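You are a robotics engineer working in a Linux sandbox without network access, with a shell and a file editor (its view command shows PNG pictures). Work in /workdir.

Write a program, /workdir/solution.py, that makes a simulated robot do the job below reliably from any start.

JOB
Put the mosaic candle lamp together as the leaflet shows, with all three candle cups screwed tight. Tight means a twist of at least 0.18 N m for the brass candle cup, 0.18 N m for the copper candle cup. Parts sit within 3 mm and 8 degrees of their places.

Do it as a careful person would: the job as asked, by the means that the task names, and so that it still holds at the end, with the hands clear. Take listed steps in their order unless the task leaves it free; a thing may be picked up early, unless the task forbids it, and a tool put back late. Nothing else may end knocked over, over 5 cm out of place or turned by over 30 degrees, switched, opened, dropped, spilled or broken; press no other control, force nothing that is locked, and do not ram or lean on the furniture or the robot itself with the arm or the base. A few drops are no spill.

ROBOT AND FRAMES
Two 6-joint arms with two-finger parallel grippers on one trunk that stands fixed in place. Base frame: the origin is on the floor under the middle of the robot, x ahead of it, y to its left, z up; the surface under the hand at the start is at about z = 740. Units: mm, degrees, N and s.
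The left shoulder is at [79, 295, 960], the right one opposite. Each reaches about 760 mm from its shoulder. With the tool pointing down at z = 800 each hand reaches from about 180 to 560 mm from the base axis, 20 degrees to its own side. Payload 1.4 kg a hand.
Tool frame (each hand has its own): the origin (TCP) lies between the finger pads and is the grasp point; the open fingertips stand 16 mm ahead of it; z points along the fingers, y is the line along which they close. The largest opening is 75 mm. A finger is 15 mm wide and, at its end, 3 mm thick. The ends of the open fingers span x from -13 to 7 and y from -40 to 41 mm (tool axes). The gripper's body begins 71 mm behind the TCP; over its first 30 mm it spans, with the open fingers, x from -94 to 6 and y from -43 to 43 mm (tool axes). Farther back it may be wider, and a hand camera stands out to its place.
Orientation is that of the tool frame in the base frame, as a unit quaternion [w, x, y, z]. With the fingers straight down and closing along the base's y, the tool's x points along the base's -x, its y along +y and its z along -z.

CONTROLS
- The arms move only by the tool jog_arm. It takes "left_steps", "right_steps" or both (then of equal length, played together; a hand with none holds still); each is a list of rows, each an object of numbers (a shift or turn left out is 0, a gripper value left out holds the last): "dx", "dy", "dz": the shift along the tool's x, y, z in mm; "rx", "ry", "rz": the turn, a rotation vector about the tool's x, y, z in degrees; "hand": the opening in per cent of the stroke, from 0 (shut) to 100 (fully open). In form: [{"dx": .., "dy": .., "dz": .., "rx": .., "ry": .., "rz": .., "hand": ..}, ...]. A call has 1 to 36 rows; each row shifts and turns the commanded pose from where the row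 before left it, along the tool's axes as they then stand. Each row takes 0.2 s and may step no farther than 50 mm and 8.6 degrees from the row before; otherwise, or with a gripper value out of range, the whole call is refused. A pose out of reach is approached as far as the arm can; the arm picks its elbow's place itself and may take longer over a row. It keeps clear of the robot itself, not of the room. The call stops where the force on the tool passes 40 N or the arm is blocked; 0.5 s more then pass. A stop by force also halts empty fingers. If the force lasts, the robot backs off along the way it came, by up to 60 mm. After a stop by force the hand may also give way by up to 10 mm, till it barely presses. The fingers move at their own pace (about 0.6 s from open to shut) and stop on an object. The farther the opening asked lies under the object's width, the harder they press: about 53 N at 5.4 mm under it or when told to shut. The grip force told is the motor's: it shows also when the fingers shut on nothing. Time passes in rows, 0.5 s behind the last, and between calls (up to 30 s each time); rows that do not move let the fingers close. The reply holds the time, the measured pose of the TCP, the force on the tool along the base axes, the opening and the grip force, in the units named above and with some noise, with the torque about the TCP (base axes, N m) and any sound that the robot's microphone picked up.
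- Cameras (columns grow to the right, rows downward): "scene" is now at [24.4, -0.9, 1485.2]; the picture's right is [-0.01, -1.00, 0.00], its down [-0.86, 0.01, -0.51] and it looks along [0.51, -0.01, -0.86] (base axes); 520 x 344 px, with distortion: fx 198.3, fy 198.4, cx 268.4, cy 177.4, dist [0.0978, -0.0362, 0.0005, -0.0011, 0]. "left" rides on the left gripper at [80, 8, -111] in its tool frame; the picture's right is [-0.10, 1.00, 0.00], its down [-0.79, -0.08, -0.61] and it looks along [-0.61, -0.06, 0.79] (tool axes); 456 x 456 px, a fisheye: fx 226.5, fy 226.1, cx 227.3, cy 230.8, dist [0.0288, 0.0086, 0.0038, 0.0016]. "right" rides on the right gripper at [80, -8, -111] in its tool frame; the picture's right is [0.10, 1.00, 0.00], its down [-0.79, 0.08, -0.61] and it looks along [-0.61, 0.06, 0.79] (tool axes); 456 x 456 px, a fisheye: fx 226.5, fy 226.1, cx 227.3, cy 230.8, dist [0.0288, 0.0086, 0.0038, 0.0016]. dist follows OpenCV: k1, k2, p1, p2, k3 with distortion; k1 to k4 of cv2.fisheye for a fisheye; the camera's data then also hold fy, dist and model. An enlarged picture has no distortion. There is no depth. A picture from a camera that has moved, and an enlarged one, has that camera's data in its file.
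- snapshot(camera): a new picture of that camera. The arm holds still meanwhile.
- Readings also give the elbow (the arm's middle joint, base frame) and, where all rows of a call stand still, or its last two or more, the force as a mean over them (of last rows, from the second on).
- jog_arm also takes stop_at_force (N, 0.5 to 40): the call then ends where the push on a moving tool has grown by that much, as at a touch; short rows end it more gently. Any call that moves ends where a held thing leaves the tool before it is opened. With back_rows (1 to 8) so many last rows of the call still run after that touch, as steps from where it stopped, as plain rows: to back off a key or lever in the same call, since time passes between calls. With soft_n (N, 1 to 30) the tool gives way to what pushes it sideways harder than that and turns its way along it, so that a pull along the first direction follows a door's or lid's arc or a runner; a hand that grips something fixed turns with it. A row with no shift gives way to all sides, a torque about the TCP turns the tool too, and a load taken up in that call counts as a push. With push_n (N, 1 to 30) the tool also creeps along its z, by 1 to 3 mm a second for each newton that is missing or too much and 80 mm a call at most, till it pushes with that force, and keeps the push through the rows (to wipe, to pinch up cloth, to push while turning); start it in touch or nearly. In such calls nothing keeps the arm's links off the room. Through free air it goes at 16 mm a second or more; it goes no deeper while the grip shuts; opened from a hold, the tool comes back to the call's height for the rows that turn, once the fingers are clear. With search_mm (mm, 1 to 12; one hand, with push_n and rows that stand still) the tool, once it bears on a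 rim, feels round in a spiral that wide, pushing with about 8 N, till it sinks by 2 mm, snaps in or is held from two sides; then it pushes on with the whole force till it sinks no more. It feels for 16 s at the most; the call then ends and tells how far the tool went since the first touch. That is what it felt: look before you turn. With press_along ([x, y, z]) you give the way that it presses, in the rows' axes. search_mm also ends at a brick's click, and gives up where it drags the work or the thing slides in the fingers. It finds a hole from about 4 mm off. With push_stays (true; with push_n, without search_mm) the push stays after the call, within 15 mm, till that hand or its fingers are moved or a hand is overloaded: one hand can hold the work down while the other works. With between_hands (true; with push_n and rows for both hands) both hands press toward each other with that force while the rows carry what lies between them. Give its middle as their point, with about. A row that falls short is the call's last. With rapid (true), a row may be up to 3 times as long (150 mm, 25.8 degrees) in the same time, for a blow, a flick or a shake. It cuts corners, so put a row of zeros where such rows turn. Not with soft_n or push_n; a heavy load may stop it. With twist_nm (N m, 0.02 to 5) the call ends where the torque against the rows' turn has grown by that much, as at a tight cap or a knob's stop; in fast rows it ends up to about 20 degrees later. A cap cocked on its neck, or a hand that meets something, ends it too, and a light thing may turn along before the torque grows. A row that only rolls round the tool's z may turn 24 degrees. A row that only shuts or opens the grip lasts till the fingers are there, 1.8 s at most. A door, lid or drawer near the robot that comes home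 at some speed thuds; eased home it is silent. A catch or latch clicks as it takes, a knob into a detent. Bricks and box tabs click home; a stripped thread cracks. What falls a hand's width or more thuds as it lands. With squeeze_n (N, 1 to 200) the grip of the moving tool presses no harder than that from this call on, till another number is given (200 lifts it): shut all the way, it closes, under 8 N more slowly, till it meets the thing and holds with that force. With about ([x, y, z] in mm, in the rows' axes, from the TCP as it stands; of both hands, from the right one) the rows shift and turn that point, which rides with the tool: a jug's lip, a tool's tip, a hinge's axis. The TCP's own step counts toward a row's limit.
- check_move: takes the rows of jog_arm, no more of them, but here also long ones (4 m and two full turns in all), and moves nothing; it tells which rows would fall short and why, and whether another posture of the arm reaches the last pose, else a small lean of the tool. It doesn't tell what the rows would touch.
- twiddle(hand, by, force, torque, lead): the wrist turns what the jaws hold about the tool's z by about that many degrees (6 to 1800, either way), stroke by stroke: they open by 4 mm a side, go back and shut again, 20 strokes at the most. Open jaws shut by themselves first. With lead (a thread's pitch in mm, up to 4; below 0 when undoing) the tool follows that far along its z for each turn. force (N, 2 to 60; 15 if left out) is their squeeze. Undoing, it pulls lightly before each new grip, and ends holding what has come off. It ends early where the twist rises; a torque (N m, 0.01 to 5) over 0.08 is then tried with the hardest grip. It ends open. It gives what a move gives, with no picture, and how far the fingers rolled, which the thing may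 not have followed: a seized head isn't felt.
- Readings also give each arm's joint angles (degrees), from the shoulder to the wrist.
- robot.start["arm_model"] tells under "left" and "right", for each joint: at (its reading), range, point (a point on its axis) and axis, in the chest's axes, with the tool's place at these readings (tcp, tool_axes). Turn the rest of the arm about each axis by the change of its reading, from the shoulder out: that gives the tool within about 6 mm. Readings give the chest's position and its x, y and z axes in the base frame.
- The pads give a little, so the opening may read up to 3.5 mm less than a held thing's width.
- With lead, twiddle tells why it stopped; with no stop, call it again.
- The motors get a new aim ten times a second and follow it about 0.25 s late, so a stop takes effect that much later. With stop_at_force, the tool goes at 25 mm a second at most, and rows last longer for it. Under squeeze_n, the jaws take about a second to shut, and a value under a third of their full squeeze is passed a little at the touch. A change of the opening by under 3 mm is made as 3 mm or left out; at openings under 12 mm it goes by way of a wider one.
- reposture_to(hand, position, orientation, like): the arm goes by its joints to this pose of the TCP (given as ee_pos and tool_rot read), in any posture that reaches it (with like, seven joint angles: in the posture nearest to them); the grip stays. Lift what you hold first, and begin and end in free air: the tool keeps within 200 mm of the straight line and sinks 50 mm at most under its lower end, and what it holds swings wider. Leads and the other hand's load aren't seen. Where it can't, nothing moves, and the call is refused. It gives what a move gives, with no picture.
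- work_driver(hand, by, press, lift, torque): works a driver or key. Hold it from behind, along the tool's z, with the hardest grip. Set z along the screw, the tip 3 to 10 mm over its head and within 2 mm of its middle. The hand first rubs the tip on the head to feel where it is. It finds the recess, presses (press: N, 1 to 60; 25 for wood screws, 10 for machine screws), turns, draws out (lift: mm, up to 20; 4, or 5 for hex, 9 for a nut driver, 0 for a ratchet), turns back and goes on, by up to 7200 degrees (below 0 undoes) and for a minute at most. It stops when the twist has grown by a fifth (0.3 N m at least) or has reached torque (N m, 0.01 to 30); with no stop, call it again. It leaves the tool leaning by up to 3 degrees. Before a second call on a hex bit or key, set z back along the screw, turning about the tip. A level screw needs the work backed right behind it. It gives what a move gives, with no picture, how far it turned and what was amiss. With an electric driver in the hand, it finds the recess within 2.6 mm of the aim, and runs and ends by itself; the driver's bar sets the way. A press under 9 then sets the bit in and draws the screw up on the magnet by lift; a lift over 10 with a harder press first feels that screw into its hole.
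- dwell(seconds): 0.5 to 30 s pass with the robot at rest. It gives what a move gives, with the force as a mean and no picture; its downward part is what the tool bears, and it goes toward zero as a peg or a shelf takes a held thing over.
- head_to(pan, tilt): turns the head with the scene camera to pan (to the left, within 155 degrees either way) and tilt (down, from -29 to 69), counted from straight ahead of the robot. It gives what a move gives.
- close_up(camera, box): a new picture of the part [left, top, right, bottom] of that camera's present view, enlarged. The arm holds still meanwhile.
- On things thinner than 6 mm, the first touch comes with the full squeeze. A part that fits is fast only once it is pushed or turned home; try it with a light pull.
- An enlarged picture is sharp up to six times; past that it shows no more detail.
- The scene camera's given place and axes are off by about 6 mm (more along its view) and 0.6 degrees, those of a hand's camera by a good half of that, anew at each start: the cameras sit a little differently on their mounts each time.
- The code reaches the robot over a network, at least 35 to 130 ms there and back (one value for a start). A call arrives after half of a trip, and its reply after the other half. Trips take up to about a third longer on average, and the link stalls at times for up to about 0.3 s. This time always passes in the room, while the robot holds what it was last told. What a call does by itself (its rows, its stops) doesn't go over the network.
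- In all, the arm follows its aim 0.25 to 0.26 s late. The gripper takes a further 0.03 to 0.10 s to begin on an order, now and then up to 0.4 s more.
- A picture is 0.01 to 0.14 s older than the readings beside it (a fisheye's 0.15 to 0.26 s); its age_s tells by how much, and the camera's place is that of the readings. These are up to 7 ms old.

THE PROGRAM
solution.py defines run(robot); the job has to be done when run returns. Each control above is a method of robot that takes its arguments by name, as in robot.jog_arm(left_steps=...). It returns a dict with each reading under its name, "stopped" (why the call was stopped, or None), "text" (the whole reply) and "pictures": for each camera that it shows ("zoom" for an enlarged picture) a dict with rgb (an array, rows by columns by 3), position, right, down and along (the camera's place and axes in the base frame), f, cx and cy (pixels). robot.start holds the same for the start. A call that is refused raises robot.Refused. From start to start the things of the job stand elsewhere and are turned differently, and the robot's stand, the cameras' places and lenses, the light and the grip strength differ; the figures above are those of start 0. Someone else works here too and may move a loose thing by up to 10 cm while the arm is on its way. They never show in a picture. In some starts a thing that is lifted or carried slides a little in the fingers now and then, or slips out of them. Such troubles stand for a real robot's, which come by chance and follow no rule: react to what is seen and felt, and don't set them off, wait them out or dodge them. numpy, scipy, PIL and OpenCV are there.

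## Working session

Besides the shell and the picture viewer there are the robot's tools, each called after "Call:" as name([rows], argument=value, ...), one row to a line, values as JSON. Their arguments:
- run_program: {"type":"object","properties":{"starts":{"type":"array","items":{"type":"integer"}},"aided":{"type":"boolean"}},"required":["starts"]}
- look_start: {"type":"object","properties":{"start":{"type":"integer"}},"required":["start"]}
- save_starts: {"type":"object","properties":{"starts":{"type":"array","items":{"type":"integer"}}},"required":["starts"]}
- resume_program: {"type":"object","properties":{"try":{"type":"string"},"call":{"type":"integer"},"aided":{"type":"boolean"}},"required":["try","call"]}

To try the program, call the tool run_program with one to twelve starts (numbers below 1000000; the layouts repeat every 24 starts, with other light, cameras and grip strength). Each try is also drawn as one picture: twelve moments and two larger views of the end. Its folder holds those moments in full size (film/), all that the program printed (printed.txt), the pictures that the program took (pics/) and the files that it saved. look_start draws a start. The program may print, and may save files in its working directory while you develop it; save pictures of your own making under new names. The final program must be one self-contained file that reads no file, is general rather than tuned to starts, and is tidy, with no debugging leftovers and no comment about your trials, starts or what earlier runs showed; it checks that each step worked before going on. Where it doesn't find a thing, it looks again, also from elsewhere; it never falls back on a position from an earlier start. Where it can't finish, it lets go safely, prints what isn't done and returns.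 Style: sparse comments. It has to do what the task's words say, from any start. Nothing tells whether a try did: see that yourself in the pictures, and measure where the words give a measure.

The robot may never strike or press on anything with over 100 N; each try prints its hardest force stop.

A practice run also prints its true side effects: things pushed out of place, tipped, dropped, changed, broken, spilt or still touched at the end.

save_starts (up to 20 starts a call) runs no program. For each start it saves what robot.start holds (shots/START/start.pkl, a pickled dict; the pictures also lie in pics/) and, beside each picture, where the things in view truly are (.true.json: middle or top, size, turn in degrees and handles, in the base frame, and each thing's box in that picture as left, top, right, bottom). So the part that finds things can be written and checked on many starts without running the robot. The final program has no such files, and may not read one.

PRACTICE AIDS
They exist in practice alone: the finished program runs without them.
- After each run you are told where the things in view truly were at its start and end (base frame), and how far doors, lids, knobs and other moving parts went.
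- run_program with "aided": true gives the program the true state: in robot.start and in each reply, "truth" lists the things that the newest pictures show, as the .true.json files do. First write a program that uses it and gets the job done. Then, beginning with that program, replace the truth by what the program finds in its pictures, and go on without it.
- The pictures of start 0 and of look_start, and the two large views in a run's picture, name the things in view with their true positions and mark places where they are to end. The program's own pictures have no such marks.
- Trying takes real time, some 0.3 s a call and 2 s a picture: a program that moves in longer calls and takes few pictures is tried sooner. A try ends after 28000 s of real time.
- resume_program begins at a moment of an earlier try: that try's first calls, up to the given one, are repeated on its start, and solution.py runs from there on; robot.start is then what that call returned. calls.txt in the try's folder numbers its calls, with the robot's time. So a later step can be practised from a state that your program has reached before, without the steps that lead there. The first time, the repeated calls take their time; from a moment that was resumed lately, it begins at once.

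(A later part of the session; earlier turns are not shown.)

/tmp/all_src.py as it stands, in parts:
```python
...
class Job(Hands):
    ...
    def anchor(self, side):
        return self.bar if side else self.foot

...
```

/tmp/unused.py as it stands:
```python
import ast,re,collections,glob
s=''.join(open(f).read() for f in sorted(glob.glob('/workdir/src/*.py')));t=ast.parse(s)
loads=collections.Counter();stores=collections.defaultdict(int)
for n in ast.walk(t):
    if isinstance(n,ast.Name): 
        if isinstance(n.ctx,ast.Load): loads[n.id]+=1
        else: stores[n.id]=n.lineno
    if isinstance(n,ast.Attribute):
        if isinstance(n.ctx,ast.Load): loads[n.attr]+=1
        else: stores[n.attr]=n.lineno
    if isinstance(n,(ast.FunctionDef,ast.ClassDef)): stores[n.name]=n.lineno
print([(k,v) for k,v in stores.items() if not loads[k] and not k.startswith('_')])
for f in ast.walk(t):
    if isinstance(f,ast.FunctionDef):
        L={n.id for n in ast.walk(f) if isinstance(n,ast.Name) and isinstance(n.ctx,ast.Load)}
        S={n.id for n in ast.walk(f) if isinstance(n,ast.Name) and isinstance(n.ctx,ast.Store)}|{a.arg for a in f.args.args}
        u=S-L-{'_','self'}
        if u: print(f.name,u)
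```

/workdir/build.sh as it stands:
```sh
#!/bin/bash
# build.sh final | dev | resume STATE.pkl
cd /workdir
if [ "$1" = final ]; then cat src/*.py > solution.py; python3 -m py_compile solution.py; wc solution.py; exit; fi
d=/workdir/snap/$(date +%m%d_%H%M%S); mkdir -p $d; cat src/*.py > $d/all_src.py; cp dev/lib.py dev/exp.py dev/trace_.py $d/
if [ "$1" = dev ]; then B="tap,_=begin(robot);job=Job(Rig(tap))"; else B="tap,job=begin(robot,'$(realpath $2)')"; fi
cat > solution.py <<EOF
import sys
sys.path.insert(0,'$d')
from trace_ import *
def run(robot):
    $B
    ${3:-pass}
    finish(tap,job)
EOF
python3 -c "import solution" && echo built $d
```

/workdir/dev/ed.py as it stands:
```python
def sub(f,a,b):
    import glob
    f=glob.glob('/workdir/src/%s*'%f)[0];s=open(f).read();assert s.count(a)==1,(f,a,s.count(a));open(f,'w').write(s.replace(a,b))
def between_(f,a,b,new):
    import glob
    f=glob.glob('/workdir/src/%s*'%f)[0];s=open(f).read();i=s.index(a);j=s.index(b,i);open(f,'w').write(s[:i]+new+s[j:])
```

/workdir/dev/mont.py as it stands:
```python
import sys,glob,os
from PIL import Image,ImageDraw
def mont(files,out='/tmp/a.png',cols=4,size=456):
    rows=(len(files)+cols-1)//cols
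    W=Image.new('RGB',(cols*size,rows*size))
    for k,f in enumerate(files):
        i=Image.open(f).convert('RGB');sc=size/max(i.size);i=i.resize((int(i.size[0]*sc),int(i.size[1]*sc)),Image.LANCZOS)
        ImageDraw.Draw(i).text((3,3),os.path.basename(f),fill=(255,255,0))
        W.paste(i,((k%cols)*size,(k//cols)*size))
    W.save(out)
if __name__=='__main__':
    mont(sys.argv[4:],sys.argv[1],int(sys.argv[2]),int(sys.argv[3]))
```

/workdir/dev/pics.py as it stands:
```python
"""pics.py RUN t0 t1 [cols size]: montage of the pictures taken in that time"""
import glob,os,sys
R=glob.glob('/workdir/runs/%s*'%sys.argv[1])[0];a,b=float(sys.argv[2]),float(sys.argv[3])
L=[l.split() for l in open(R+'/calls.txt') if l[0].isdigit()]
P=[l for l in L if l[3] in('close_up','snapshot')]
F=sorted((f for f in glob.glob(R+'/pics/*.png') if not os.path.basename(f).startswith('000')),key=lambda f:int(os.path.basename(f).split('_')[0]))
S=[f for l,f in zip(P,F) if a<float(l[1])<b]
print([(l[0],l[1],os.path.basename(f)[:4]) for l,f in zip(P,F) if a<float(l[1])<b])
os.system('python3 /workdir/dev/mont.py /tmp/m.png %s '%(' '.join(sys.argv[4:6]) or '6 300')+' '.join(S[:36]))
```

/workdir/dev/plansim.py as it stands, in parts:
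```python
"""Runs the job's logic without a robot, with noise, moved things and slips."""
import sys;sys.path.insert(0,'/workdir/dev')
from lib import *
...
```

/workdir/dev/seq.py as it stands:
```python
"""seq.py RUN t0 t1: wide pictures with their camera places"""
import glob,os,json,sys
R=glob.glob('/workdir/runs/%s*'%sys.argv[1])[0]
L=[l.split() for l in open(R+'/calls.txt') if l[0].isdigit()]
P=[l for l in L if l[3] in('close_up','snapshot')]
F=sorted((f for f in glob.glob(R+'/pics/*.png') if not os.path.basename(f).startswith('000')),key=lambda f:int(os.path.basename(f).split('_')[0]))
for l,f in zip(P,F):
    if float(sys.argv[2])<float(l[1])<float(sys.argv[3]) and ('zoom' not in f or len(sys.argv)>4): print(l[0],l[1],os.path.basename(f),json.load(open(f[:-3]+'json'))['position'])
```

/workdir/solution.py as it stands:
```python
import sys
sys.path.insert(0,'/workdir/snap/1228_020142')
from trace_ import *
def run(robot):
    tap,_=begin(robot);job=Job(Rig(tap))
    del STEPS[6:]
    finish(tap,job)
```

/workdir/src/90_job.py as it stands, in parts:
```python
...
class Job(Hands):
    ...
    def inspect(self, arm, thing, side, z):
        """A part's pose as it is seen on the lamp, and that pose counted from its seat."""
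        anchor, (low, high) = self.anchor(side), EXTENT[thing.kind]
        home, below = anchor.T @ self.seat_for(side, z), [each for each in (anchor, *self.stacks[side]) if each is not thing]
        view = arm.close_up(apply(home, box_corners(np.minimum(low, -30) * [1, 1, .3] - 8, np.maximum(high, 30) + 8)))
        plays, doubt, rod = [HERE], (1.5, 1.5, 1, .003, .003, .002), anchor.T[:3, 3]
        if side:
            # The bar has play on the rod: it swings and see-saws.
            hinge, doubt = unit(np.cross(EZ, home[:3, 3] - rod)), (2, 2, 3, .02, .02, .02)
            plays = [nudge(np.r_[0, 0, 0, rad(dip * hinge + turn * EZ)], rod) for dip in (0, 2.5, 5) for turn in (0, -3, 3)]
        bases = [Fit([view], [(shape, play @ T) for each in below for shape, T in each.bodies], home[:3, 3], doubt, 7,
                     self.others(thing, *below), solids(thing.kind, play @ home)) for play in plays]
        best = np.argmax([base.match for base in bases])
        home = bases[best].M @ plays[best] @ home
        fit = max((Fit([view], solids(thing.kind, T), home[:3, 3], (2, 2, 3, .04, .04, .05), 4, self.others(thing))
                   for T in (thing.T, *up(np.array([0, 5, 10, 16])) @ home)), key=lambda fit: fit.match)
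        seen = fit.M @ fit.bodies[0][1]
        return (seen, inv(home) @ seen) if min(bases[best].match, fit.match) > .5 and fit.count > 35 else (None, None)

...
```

```bash
cd /workdir; cp sol_v054.py solution.py; for s in 1057 1058 1059 1067; do echo == $s; awk '/PRESENT.*pan/{p=1} p' runs/055_start$s/notes.txt | grep "^  inspect\|TROUBLE\|LAMP\|ANGLES\|PRESENT" | cut -c1-260; done; awk '/PRESENT.*pan/{p=1} p' runs/055_start1058/notes.txt | grep -B75 -m1 "TROUBLE.*not in its" | cut -c1-150
```

```text
== 1057
PRESENT 464 brass pan
  inspect 489 brass pan (array([-6.3,  3.7, 12.8]), 4.1)
  inspect 492 brass pan (array([0.6, 4.6, 5.5]), 3.0)
  inspect 495 brass pan (array([-4.5,  2.8, 12.3]), 4.4)
  inspect 498 brass pan (array([1.1, 1.6, 2.8]), 0.6)
  ANGLES brass pan 498 foot believed 85.6 true -95.0 bar believed 85.9 true -95.0
  LAMP [287.0, 0.0, 826.0] -95.0 0 [('bell', 0.0, 0.0, 45.0, 0), ('ball', 0.0, 1.0, 80.0, 0), ('bar', 0.0, 0.0, 114.0, 0), ('column', 0.0, 0.0, 136.0, 0), ('pan', 7.0, 94.0, 120.0, 0)]
PRESENT 512 brass pan
  inspect 540 brass pan (array([6.5, 2.3, 8.9]), 2.0)
  inspect 544 brass pan (array([-0.9,  1.5,  3.4]), 1.6)
  ANGLES brass pan 544 foot believed 85.6 true -95.0 bar believed 85.1 true -94.0
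  LAMP [287.0, 0.0, 826.0] -95.0 0 [('bell', 0.0, 0.0, 45.0, 0), ('ball', 0.0, 1.0, 80.0, 0), ('bar', 0.0, 0.0, 114.0, 0), ('column', 0.0, 0.0, 136.0, 0), ('pan', -7.0, -94.0, 120.0, 0), ('pan', 7.0, 95.0, 120.0, 0)]
  LAMP [287.0, 0.0, 826.0] -95.0 0 [('bell', 0.0, 0.0, 45.0, 0), ('ball', 0.0, 1.0, 80.0, 0), ('bar', 0.0, 0.0, 114.0, 0), ('column', 0.0, 0.0, 136.0, 0), ('pan', -7.0, -94.0, 120.0, 0), ('pan', 7.0, 95.0, 120.0, 0)]
== 1058
PRESENT 492 brass pan
  inspect 519 brass pan (array([-0.7,  0.5,  0.7]), 1.4)
  ANGLES brass pan 519 foot believed 0.7 true -90.0 bar believed 90.8 true -90.0
  LAMP [291.0, 94.0, 826.0] -90.0 0 [('bell', -1.0, -1.0, 45.0, 0), ('ball', 0.0, 0.0, 80.0, 0), ('bar', 0.0, 0.0, 114.0, 0), ('column', 0.0, -1.0, 136.0, 0), ('pan', -1.0, 94.0, 120.0, 0)]
PRESENT 536 brass pan
  inspect 565 brass pan (array([3.5, 1.8, 5.4]), 1.0)
  inspect 569 brass pan (array([-0.5,  2.8,  4.4]), 1.4)
  inspect 572 brass pan (array([-2.3,  3. ,  5.3]), 1.9)
  inspect 575 brass pan (array([ 2.8,  2.8, 10.9]), 4.6)
TROUBLE 575 the brass pan is not in its place
PRESENT 598 brass pan
  inspect 631 brass pan (array([ 0. , -0. ,  1.8]), 0.8)
  ANGLES brass pan 631 foot believed 0.7 true -90.0 bar believed 90.8 true -90.0
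  LAMP [291.0, 94.0, 826.0] -90.0 0 [('bell', -1.0, -1.0, 45.0, 0), ('ball', 0.0, 1.0, 80.0, 0), ('bar', 0.0, 0.0, 114.0, 0), ('column', 0.0, 1.0, 136.0, 0), ('pan', 0.0, -94.0, 120.0, 0), ('pan', 0.0, 95.0, 120.0, 0)]
  LAMP [291.0, 94.0, 826.0] -90.0 0 [('bell', -1.0, -1.0, 45.0, 0), ('ball', 0.0, 1.0, 80.0, 0), ('bar', 0.0, 0.0, 114.0, 0), ('column', 0.0, 1.0, 136.0, 0), ('pan', 0.0, -94.0, 120.0, 0), ('pan', 0.0, 95.0, 120.0, 0)]
== 1059
PRESENT 347 brass pan
  inspect 372 brass pan (array([0.7, 0.4, 2.1]), 0.5)
  ANGLES brass pan 372 foot believed -5.1 true -95.0 bar believed 85.4 true 84.0
  LAMP [284.0, 2.0, 826.0] -95.0 0 [('bell', -1.0, 0.0, 45.0, 0), ('ball', 0.0, 0.0, 80.0, 0), ('bar', 0.0, 0.0, 114.0, 0), ('column', 0.0, 0.0, 136.0, 0), ('pan', 10.0, 94.0, 120.0, 0)]
PRESENT 386 brass pan
  inspect 420 brass pan (array([4.9, 3.7, 7.4]), 0.3)
  inspect 424 brass pan (array([ 1.1, -1.3, -0.4]), 0.8)
  ANGLES brass pan 424 foot believed -5.1 true -95.0 bar believed 84.3 true 85.0
  LAMP [284.0, 2.0, 826.0] -95.0 0 [('bell', -1.0, 0.0, 45.0, 0), ('ball', 0.0, 0.0, 80.0, 0), ('bar', 0.0, 0.0, 114.0, 0), ('column', 0.0, 0.0, 136.0, 0), ('pan', -9.0, -94.0, 120.0, 0), ('pan', 9.0, 94.0, 120.0, 0)]
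  LAMP [284.0, 2.0, 826.0] -95.0 0 [('bell', -1.0, 0.0, 45.0, 0), ('ball', 0.0, 0.0, 80.0, 0), ('bar', 0.0, 0.0, 114.0, 0), ('column', 0.0, 0.0, 136.0, 0), ('pan', -9.0, -94.0, 120.0, 0), ('pan', 9.0, 94.0, 120.0, 0)]
== 1067
PRESENT 485 brass pan
  inspect 511 brass pan (array([ 1.5, -1.5,  4.7]), 4.7)
  inspect 514 brass pan (array([2. , 1.9, 4. ]), 1.4)
  inspect 517 brass pan (array([-0.1, -0.1,  0.3]), 1.4)
  ANGLES brass pan 517 foot believed -62.9 true 117.0 bar believed 116.9 true -63.0
  LAMP [291.0, 3.0, 826.0] 117.0 0 [('bell', 0.0, 0.0, 45.0, 0), ('ball', -1.0, 0.0, 80.0, 0), ('bar', 0.0, 0.0, 114.0, 0), ('column', 0.0, 0.0, 136.0, 0), ('pan', -43.0, 85.0, 120.0, 0)]
PRESENT 530 brass pan
  inspect 559 brass pan (array([3.6, 0.6, 5.6]), 6.3)
  inspect 563 brass pan (array([0.6, 3.3, 4.4]), 1.4)
  inspect 566 brass pan (array([-0.5,  0.7,  2.1]), 1.5)
  ANGLES brass pan 566 foot believed -62.9 true 117.0 bar believed 116.2 true -63.0
  LAMP [291.0, 3.0, 826.0] 117.0 0 [('bell', 0.0, 0.0, 45.0, 0), ('ball', -1.0, 0.0, 80.0, 0), ('bar', 0.0, 1.0, 114.0, 0), ('column', 0.0, 0.0, 136.0, 0), ('pan', -43.0, 86.0, 120.0, 0), ('pan', 42.0, -84.0, 120.0, 0)]
  LAMP [291.0, 3.0, 826.0] 117.0 0 [('bell', 0.0, 0.0, 45.0, 0), ('ball', -1.0, 0.0, 80.0, 0), ('bar', 0.0, 1.0, 114.0, 0), ('column', 0.0, 0.0, 136.0, 0), ('pan', -43.0, 86.0, 120.0, 0), ('pan', 42.0, -84.0, 120.0, 0)]
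  fit 0543_315_in_hand brass pan m0.77 n 372 s4 [ 1.2  -1.01 -3.89  0.16 -0.07  0.  ]
  seat True gap 56.6 mid [ 0.78 -0.28 11.87] lean 0.3
  fit 0546_316_<genexpr> brass bar m0.47 n 218 s6 [ 0.21 -0.1  -0.87 -0.01 -0.06  0.04]
  fit 0547_317_in_hand brass pan m0.76 n 370 s4 [ 0.01  0.02 -0.21  0.04  0.02  0.  ]
  fit 0547_318_in_hand brass pan m0.76 n 371 s4 [ 2.5  -2.89  0.85  0.05  0.04  0.  ]
  fit 0547_319_in_hand brass pan m0.78 n 369 s4 [-2.47  2.92 -1.29  0.02 -0.   -0.  ]
  fit 0547_320_in_hand brass pan m0.77 n 370 s4 [-0.64  0.73  3.57  0.01 -0.02  0.  ]
  fit 0547_321_in_hand brass pan m0.76 n 372 s4 [ 0.66 -0.68 -4.01  0.06  0.06  0.  ]
  seat True gap 56.6 mid [ 0.84 -0.27 12.07] lean 0.3
  lower 557 2.0/1.0 2.0/2.9 2.0/2.7 2.0/2.8 2.0/0.5 2.0/2.0 2.0/1.8 2.0/2.3 2.0/1.6 2.0/1.5 left -0.2 miss [ 0.11  0.37 -0.16 -0.09 -0.01  0.17] F [-1
  lower 561 4.0/3.8 4.0/3.1 4.0/3.5 2.0/1.6 left -0.2 miss [-0.5   0.27 -0.19 -0.04  0.07  0.02] F [0.6, -0.5, 8.9]
  fit 0564_322_<genexpr> brass bar m0.68 n 174 s6 [-0.22  0.08 -1.07 -0.   -0.06 -0.04]
  fit 0565_323_inspect brass pan m0.66 n 157 s7 [ 0.47 -0.67 -1.79 -0.31 -1.3   0.1 ]
  fit 0565_324_inspect brass pan m0.69 n 149 s7 [ 4.4   0.76  0.42 -1.16 -1.39  2.52]
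  fit 0565_325_inspect brass pan m0.70 n 159 s7 [-3.05 -2.57 -4.9   0.23 -0.77 -2.38]
  fit 0565_326_inspect brass pan m0.68 n 156 s7 [ 1.01 -0.84  0.8  -0.6  -1.21  0.92]
  fit 0565_327_inspect brass pan m0.40 n 148 s7 [ 4.32  1.38 -0.   -1.04 -0.09  1.59]
  fit 0565_328_inspect brass pan m0.67 n 160 s7 [-2.45 -2.86 -2.29 -0.02 -0.58 -1.5 ]
  fit 0565_329_inspect brass pan m0.64 n 157 s7 [ 3.21 -2.83 -1.88 -1.32 -0.99  1.25]
  fit 0565_330_inspect brass pan m0.32 n 149 s7 [ 3.84  1.77  1.35 -0.49 -0.22  1.06]
  fit 0565_331_inspect brass pan m0.67 n 163 s7 [-1.75 -3.51  0.03 -0.21 -0.51 -0.64]
  fit 0565_332_<genexpr> brass pan m0.93 n 258 s4 [-0.01  0.74  0.6  -0.65 -0.25 -0.05]
  fit 0565_333_<genexpr> brass pan m0.77 n 229 s4 [-1.29  0.7   1.36 -1.83  1.47 -0.03]
  fit 0565_334_<genexpr> brass pan m0.93 n 254 s4 [-1.93  3.29  0.28 -0.93  0.45 -0.01]
  fit 0565_335_<genexpr> brass pan m0.92 n 255 s4 [-2.    3.26 -4.64 -0.9   0.48 -0.  ]
  fit 0565_336_<genexpr> brass pan m0.29 n 270 s4 [-1.91  0.41 -3.12 -2.58 -0.53  0.02]
  inspect 565 brass pan (array([3.5, 1.8, 5.4]), 1.0)
  fit 0568_337_<genexpr> brass bar m0.55 n 123 s7 [-1.38  1.13 -1.35 -0.03 -0.01 -0.08]
  fit 0569_338_inspect brass pan m0.72 n 120 s7 [ 0.21  0.57 -1.52  0.03 -1.52 -0.37]
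  fit 0569_339_inspect brass pan m0.46 n 119 s7 [ 1.19 -0.01 -0.66  0.1   0.16 -0.54]
  fit 0569_340_inspect brass pan m0.75 n 122 s7 [-1.19  2.09 -5.4   0.74  0.88 -1.51]
  fit 0569_341_inspect brass pan m0.61 n 120 s7 [ 0.71  1.51  1.89 -0.88 -1.11  0.67]
  fit 0569_342_inspect brass pan m0.45 n 116 s7 [ 1.61  0.17  2.01 -0.34  0.14  0.22]
  fit 0569_343_inspect brass pan m0.52 n 120 s7 [-0.67  2.76 -1.85 -0.13 -0.16 -0.4 ]
  fit 0569_344_inspect brass pan m0.52 n 117 s7 [ 0.79  2.39  2.   -0.16  0.1   0.11]
  fit 0569_345_inspect brass pan m0.31 n 123 s7 [ 1.64  0.71  3.44  0.02  0.09 -0.  ]
  fit 0569_346_inspect brass pan m0.67 n 119 s7 [-0.05  3.47  1.36 -0.91 -1.43  0.54]
  fit 0569_347_<genexpr> brass pan m0.81 n 341 s4 [ 1.11  1.46 -1.01  0.24 -0.48 -0.12]
  fit 0569_348_<genexpr> brass pan m0.62 n 335 s4 [-1.62  0.36  1.96  0.3   0.09 -0.01]
  fit 0569_349_<genexpr> brass pan m0.80 n 340 s4 [-2.41 -0.59 -0.77 -0.46 -1.43 -0.01]
  fit 0569_350_<genexpr> brass pan m0.21 n 330 s4 [ 0.83 -1.07  0.75 -0.65 -0.9   0.04]
  fit 0569_351_<genexpr> brass pan m0.24 n 338 s4 [-4.61 -2.07 -0.47 -1.8   0.29  0.13]
  inspect 569 brass pan (array([-0.5,  2.8,  4.4]), 1.4)
  fit 0571_352_<genexpr> brass bar m0.51 n 136 s7 [ 0.14  0.58 -0.71 -0.02 -0.04 -0.19]
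  fit 0572_353_inspect brass pan m0.61 n 154 s7 [-0.05  0.3  -0.14  0.5  -1.04  0.07]
  fit 0572_354_inspect brass pan m0.34 n 155 s7 [-0.3   1.57  0.67 -0.28 -0.25 -1.41]
  fit 0572_355_inspect brass pan m0.49 n 145 s7 [-1.63  3.09 -0.9  -0.68  0.11 -0.4 ]
  fit 0572_356_inspect brass pan m0.64 n 151 s7 [ 1.08  2.28  2.01 -1.37 -0.67  0.47]
  fit 0572_357_inspect brass pan m0.34 n 158 s7 [ 0.2   2.91  1.72 -1.04 -0.17 -1.32]
  fit 0572_358_inspect brass pan m0.69 n 146 s7 [-1.08  4.71 -1.18 -0.59  1.09 -0.66]
  fit 0572_359_inspect brass pan m0.39 n 155 s7 [ 0.49  2.7   3.22 -0.45  0.01  0.33]
  fit 0572_360_inspect brass pan m0.33 n 169 s7 [ 2.31  0.25  2.34 -0.73 -0.02  0.48]
  fit 0572_361_inspect brass pan m0.65 n 143 s7 [-1.81  5.09  3.21 -1.39 -1.14 -0.66]
  fit 0572_362_<genexpr> brass pan m0.83 n 321 s4 [ 1.04  1.73 -0.14  0.62 -0.2  -0.08]
  fit 0572_363_<genexpr> brass pan m0.70 n 309 s4 [-1.07  0.34  0.9  -0.91 -0.27  0.04]
  fit 0572_364_<genexpr> brass pan m0.64 n 306 s4 [-2.28 -1.93 -2.04 -2.09  0.01  0.09]
  fit 0572_365_<genexpr> brass pan m0.20 n 310 s4 [ 0.89 -1.3   1.29 -1.34 -1.21  0.06]
  fit 0572_366_<genexpr> brass pan m0.20 n 322 s4 [ 0.53 -1.87 -3.69 -1.05 -1.37 -0.  ]
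  inspect 572 brass pan (array([-2.3,  3. ,  5.3]), 1.9)
  fit 0574_367_<genexpr> brass bar m0.66 n 146 s7 [ 0.78 -0.23  0.11 -0.01 -0.01  0.08]
  fit 0575_368_inspect brass pan m0.67 n 151 s7 [ 1.06 -0.59 -2.71 -0.29 -0.23  0.05]
  fit 0575_369_inspect brass pan m0.37 n 144 s7 [ 2.36  1.89  0.54 -0.26 -0.13  0.39]
  fit 0575_370_inspect brass pan m0.66 n 150 s7 [-3.31 -0.49 -4.2   0.53 -0.21 -2.48]
  fit 0575_371_inspect brass pan m0.69 n 152 s7 [ 1.7  -0.21 -1.28 -0.36 -0.13  0.62]
  fit 0575_372_inspect brass pan m0.40 n 142 s7 [ 3.27  2.1   0.84 -0.37 -0.36  0.71]
  fit 0575_373_inspect brass pan m0.67 n 152 s7 [-2.83 -0.25 -2.31  0.49 -0.06 -1.97]
  fit 0575_374_inspect brass pan m0.69 n 151 s7 [ 2.23  0.04  0.53 -0.41 -0.09  1.18]
  fit 0575_375_inspect brass pan m0.36 n 139 s7 [ 4.2   2.03  0.37 -0.22 -0.04  0.2 ]
  fit 0575_376_inspect brass pan m0.75 n 150 s7 [-1.54 -0.82 -3.31 -0.09  0.29 -1.47]
  fit 0575_377_<genexpr> brass pan m0.90 n 211 s4 [ 0.49  0.12 -0.48 -0.17  0.25 -0.04]
  fit 0575_378_<genexpr> brass pan m0.65 n 175 s4 [-0.5  -0.44  0.5  -2.32 -4.26 -0.56]
  fit 0575_379_<genexpr> brass pan m0.59 n 178 s4 [-0.65 -0.49 -3.55 -2.19 -3.14 -0.4 ]
  fit 0575_380_<genexpr> brass pan m0.91 n 208 s4 [-2.72  0.97  1.14 -4.57 -0.35  0.07]
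  fit 0575_381_<genexpr> brass pan m0.72 n 213 s4 [-2.23  1.11 -5.26 -1.72 -0.74  0.02]
  inspect 575 brass pan (array([ 2.8,  2.8, 10.9]), 4.6)
TROUBLE 575 the brass pan is not in its place
```

```bash
cd /workdir; cat > /tmp/e55.py <<'EOF'
import sys
sys.path.insert(0,'/workdir/dev')
from ed import *
sub('90','''        plays, doubt, rod = [HERE], (1.5, 1.5, 1, .003, .003, .002), anchor.T[:3, 3]
        if side:
            # The bar has play on the rod: it swings and see-saws.
''','''        plays, doubt, rod = [HERE], (1.5, 1.5, 1, .003, .003, .02 if side else .002), anchor.T[:3, 3]
        if side and self.stacks[side]:
            # The bar swings and see-saws on the rod, which can be measured once it bears a pan.
''')
EOF
python /tmp/e55.py; grep -n head_to runs/054_start1066/calls.txt; python dev/seq.py 054_start1066 450 1000
```

```text
3:3 8.2 s head_to
476:476 636.9 s head_to
368 505.8 410_left.png [521.7, 218.6, 920.8]
425 569.5 469_left.png [231.3, 320.5, 962.3]
464 615.7 510_left.png [534.5, 136.0, 891.5]
478 638.1 525_scene.png [26.0, 0.0, 1487.0]
488 647.8 535_left.png [520.1, 87.6, 878.9]
506 671.0 553_left.png [396.1, -25.5, 884.0]
515 683.1 563_left.png [278.7, -172.1, 883.3]
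537 715.7 586_right.png [195.0, -314.0, 964.7]
576 768.3 626_left.png [387.0, 216.7, 946.0]
619 827.9 670_right.png [462.8, -249.7, 964.9]
637 850.5 689_right.png [247.4, -403.7, 967.4]
655 882.5 708_right.png [418.6, -162.2, 891.5]
668 901.5 721_right.png [236.4, -380.0, 998.2]
686 931.4 740_right.png [532.1, -290.9, 885.8]
698 947.2 752_right.png [402.0, -185.1, 885.8]
717 977.8 771_right.png [459.8, -397.8, 888.9]
730 996.2 785_right.png [397.1, 150.6, 1014.8]
```

```bash
cd /workdir; python dev/pics.py 054_start1066 640 700 5 300
```

```text
[('486', '647.4', '533_'), ('487', '647.6', '534_'), ('488', '647.8', '535_'), ('490', '649.9', '537_'), ('492', '651.3', '539_'), ('504', '665.6', '551_'), ('506', '671.0', '553_'), ('507', '671.2', '554_'), ('509', '673.3', '557_'), ('510', '673.6', '558_'), ('513', '678.2', '561_'), ('515', '683.1', '563_'), ('516', '683.4', '564_'), ('519', '686.6', '567_')]
```

View /tmp/m.png

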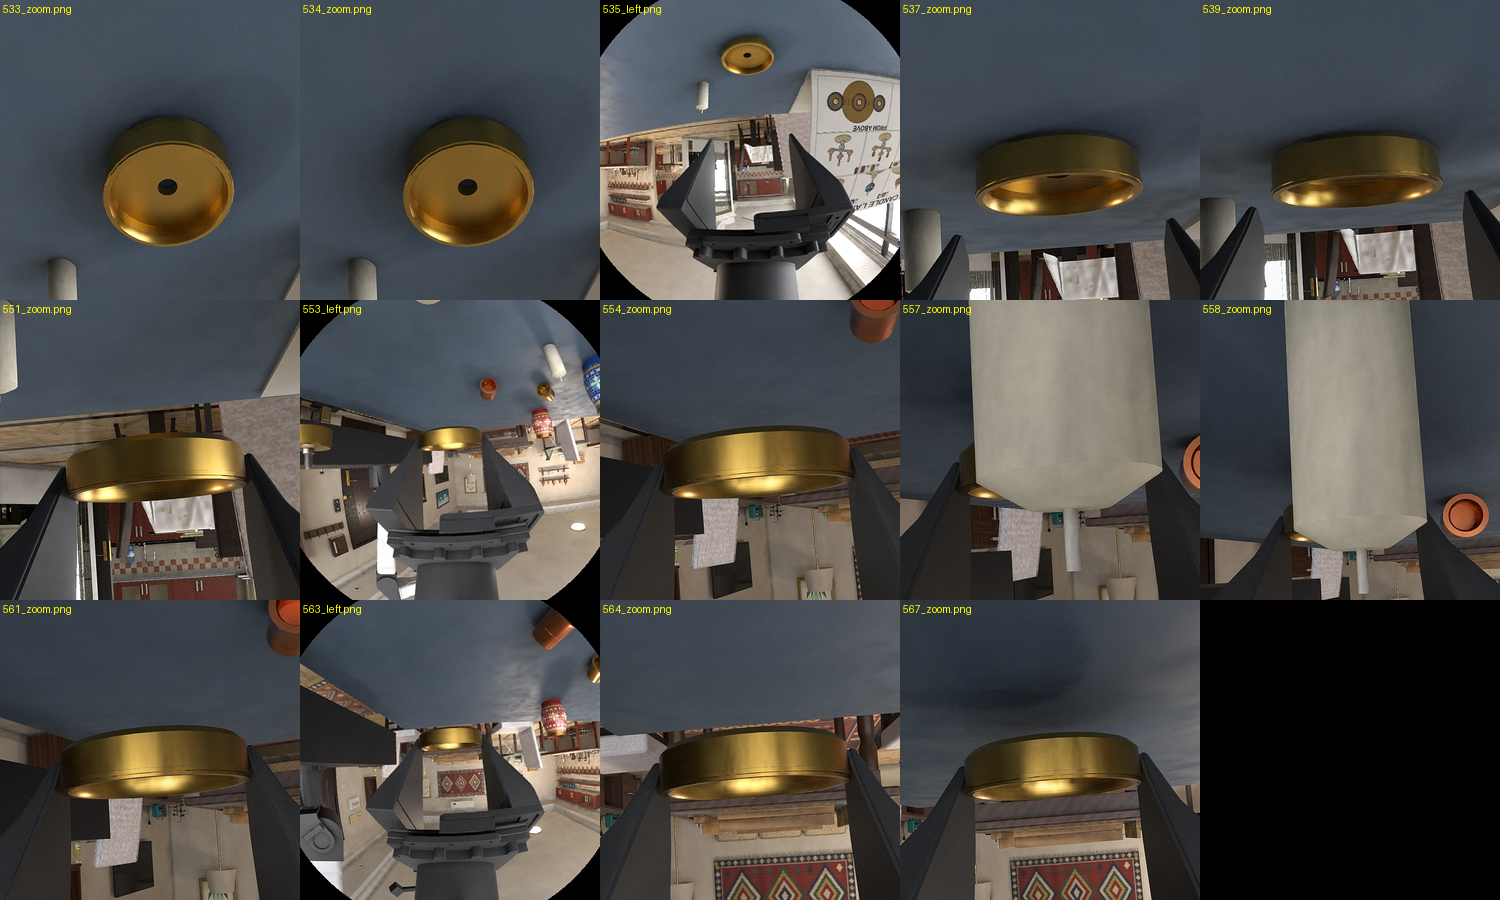

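```bash
cd /workdir; ./build.sh final; python /tmp/unused.py; cp solution.py sol_v056.py; rm -rf /tmp/src_v056; cp -r src /tmp/src_v056; diff sol_v054.py solution.py; grep -n "truth\|open(\|pickle\|/workdir\|/tmp" solution.py
```

```text
  2358  15278 118464 solution.py
[]
edges {'eye'}
edges {'step', 'eye'}
2087,2089c2087,2089
<         plays, doubt, rod = [HERE], (1.5, 1.5, 1, .003, .003, .002), anchor.T[:3, 3]
<         if side:
<             # The bar has play on the rod: it swings and see-saws.
---
>         plays, doubt, rod = [HERE], (1.5, 1.5, 1, .003, .003, .02 if side else .002), anchor.T[:3, 3]
>         if side and self.stacks[side]:
>             # The bar swings and see-saws on the rod, which can be measured once it bears a pan.
```

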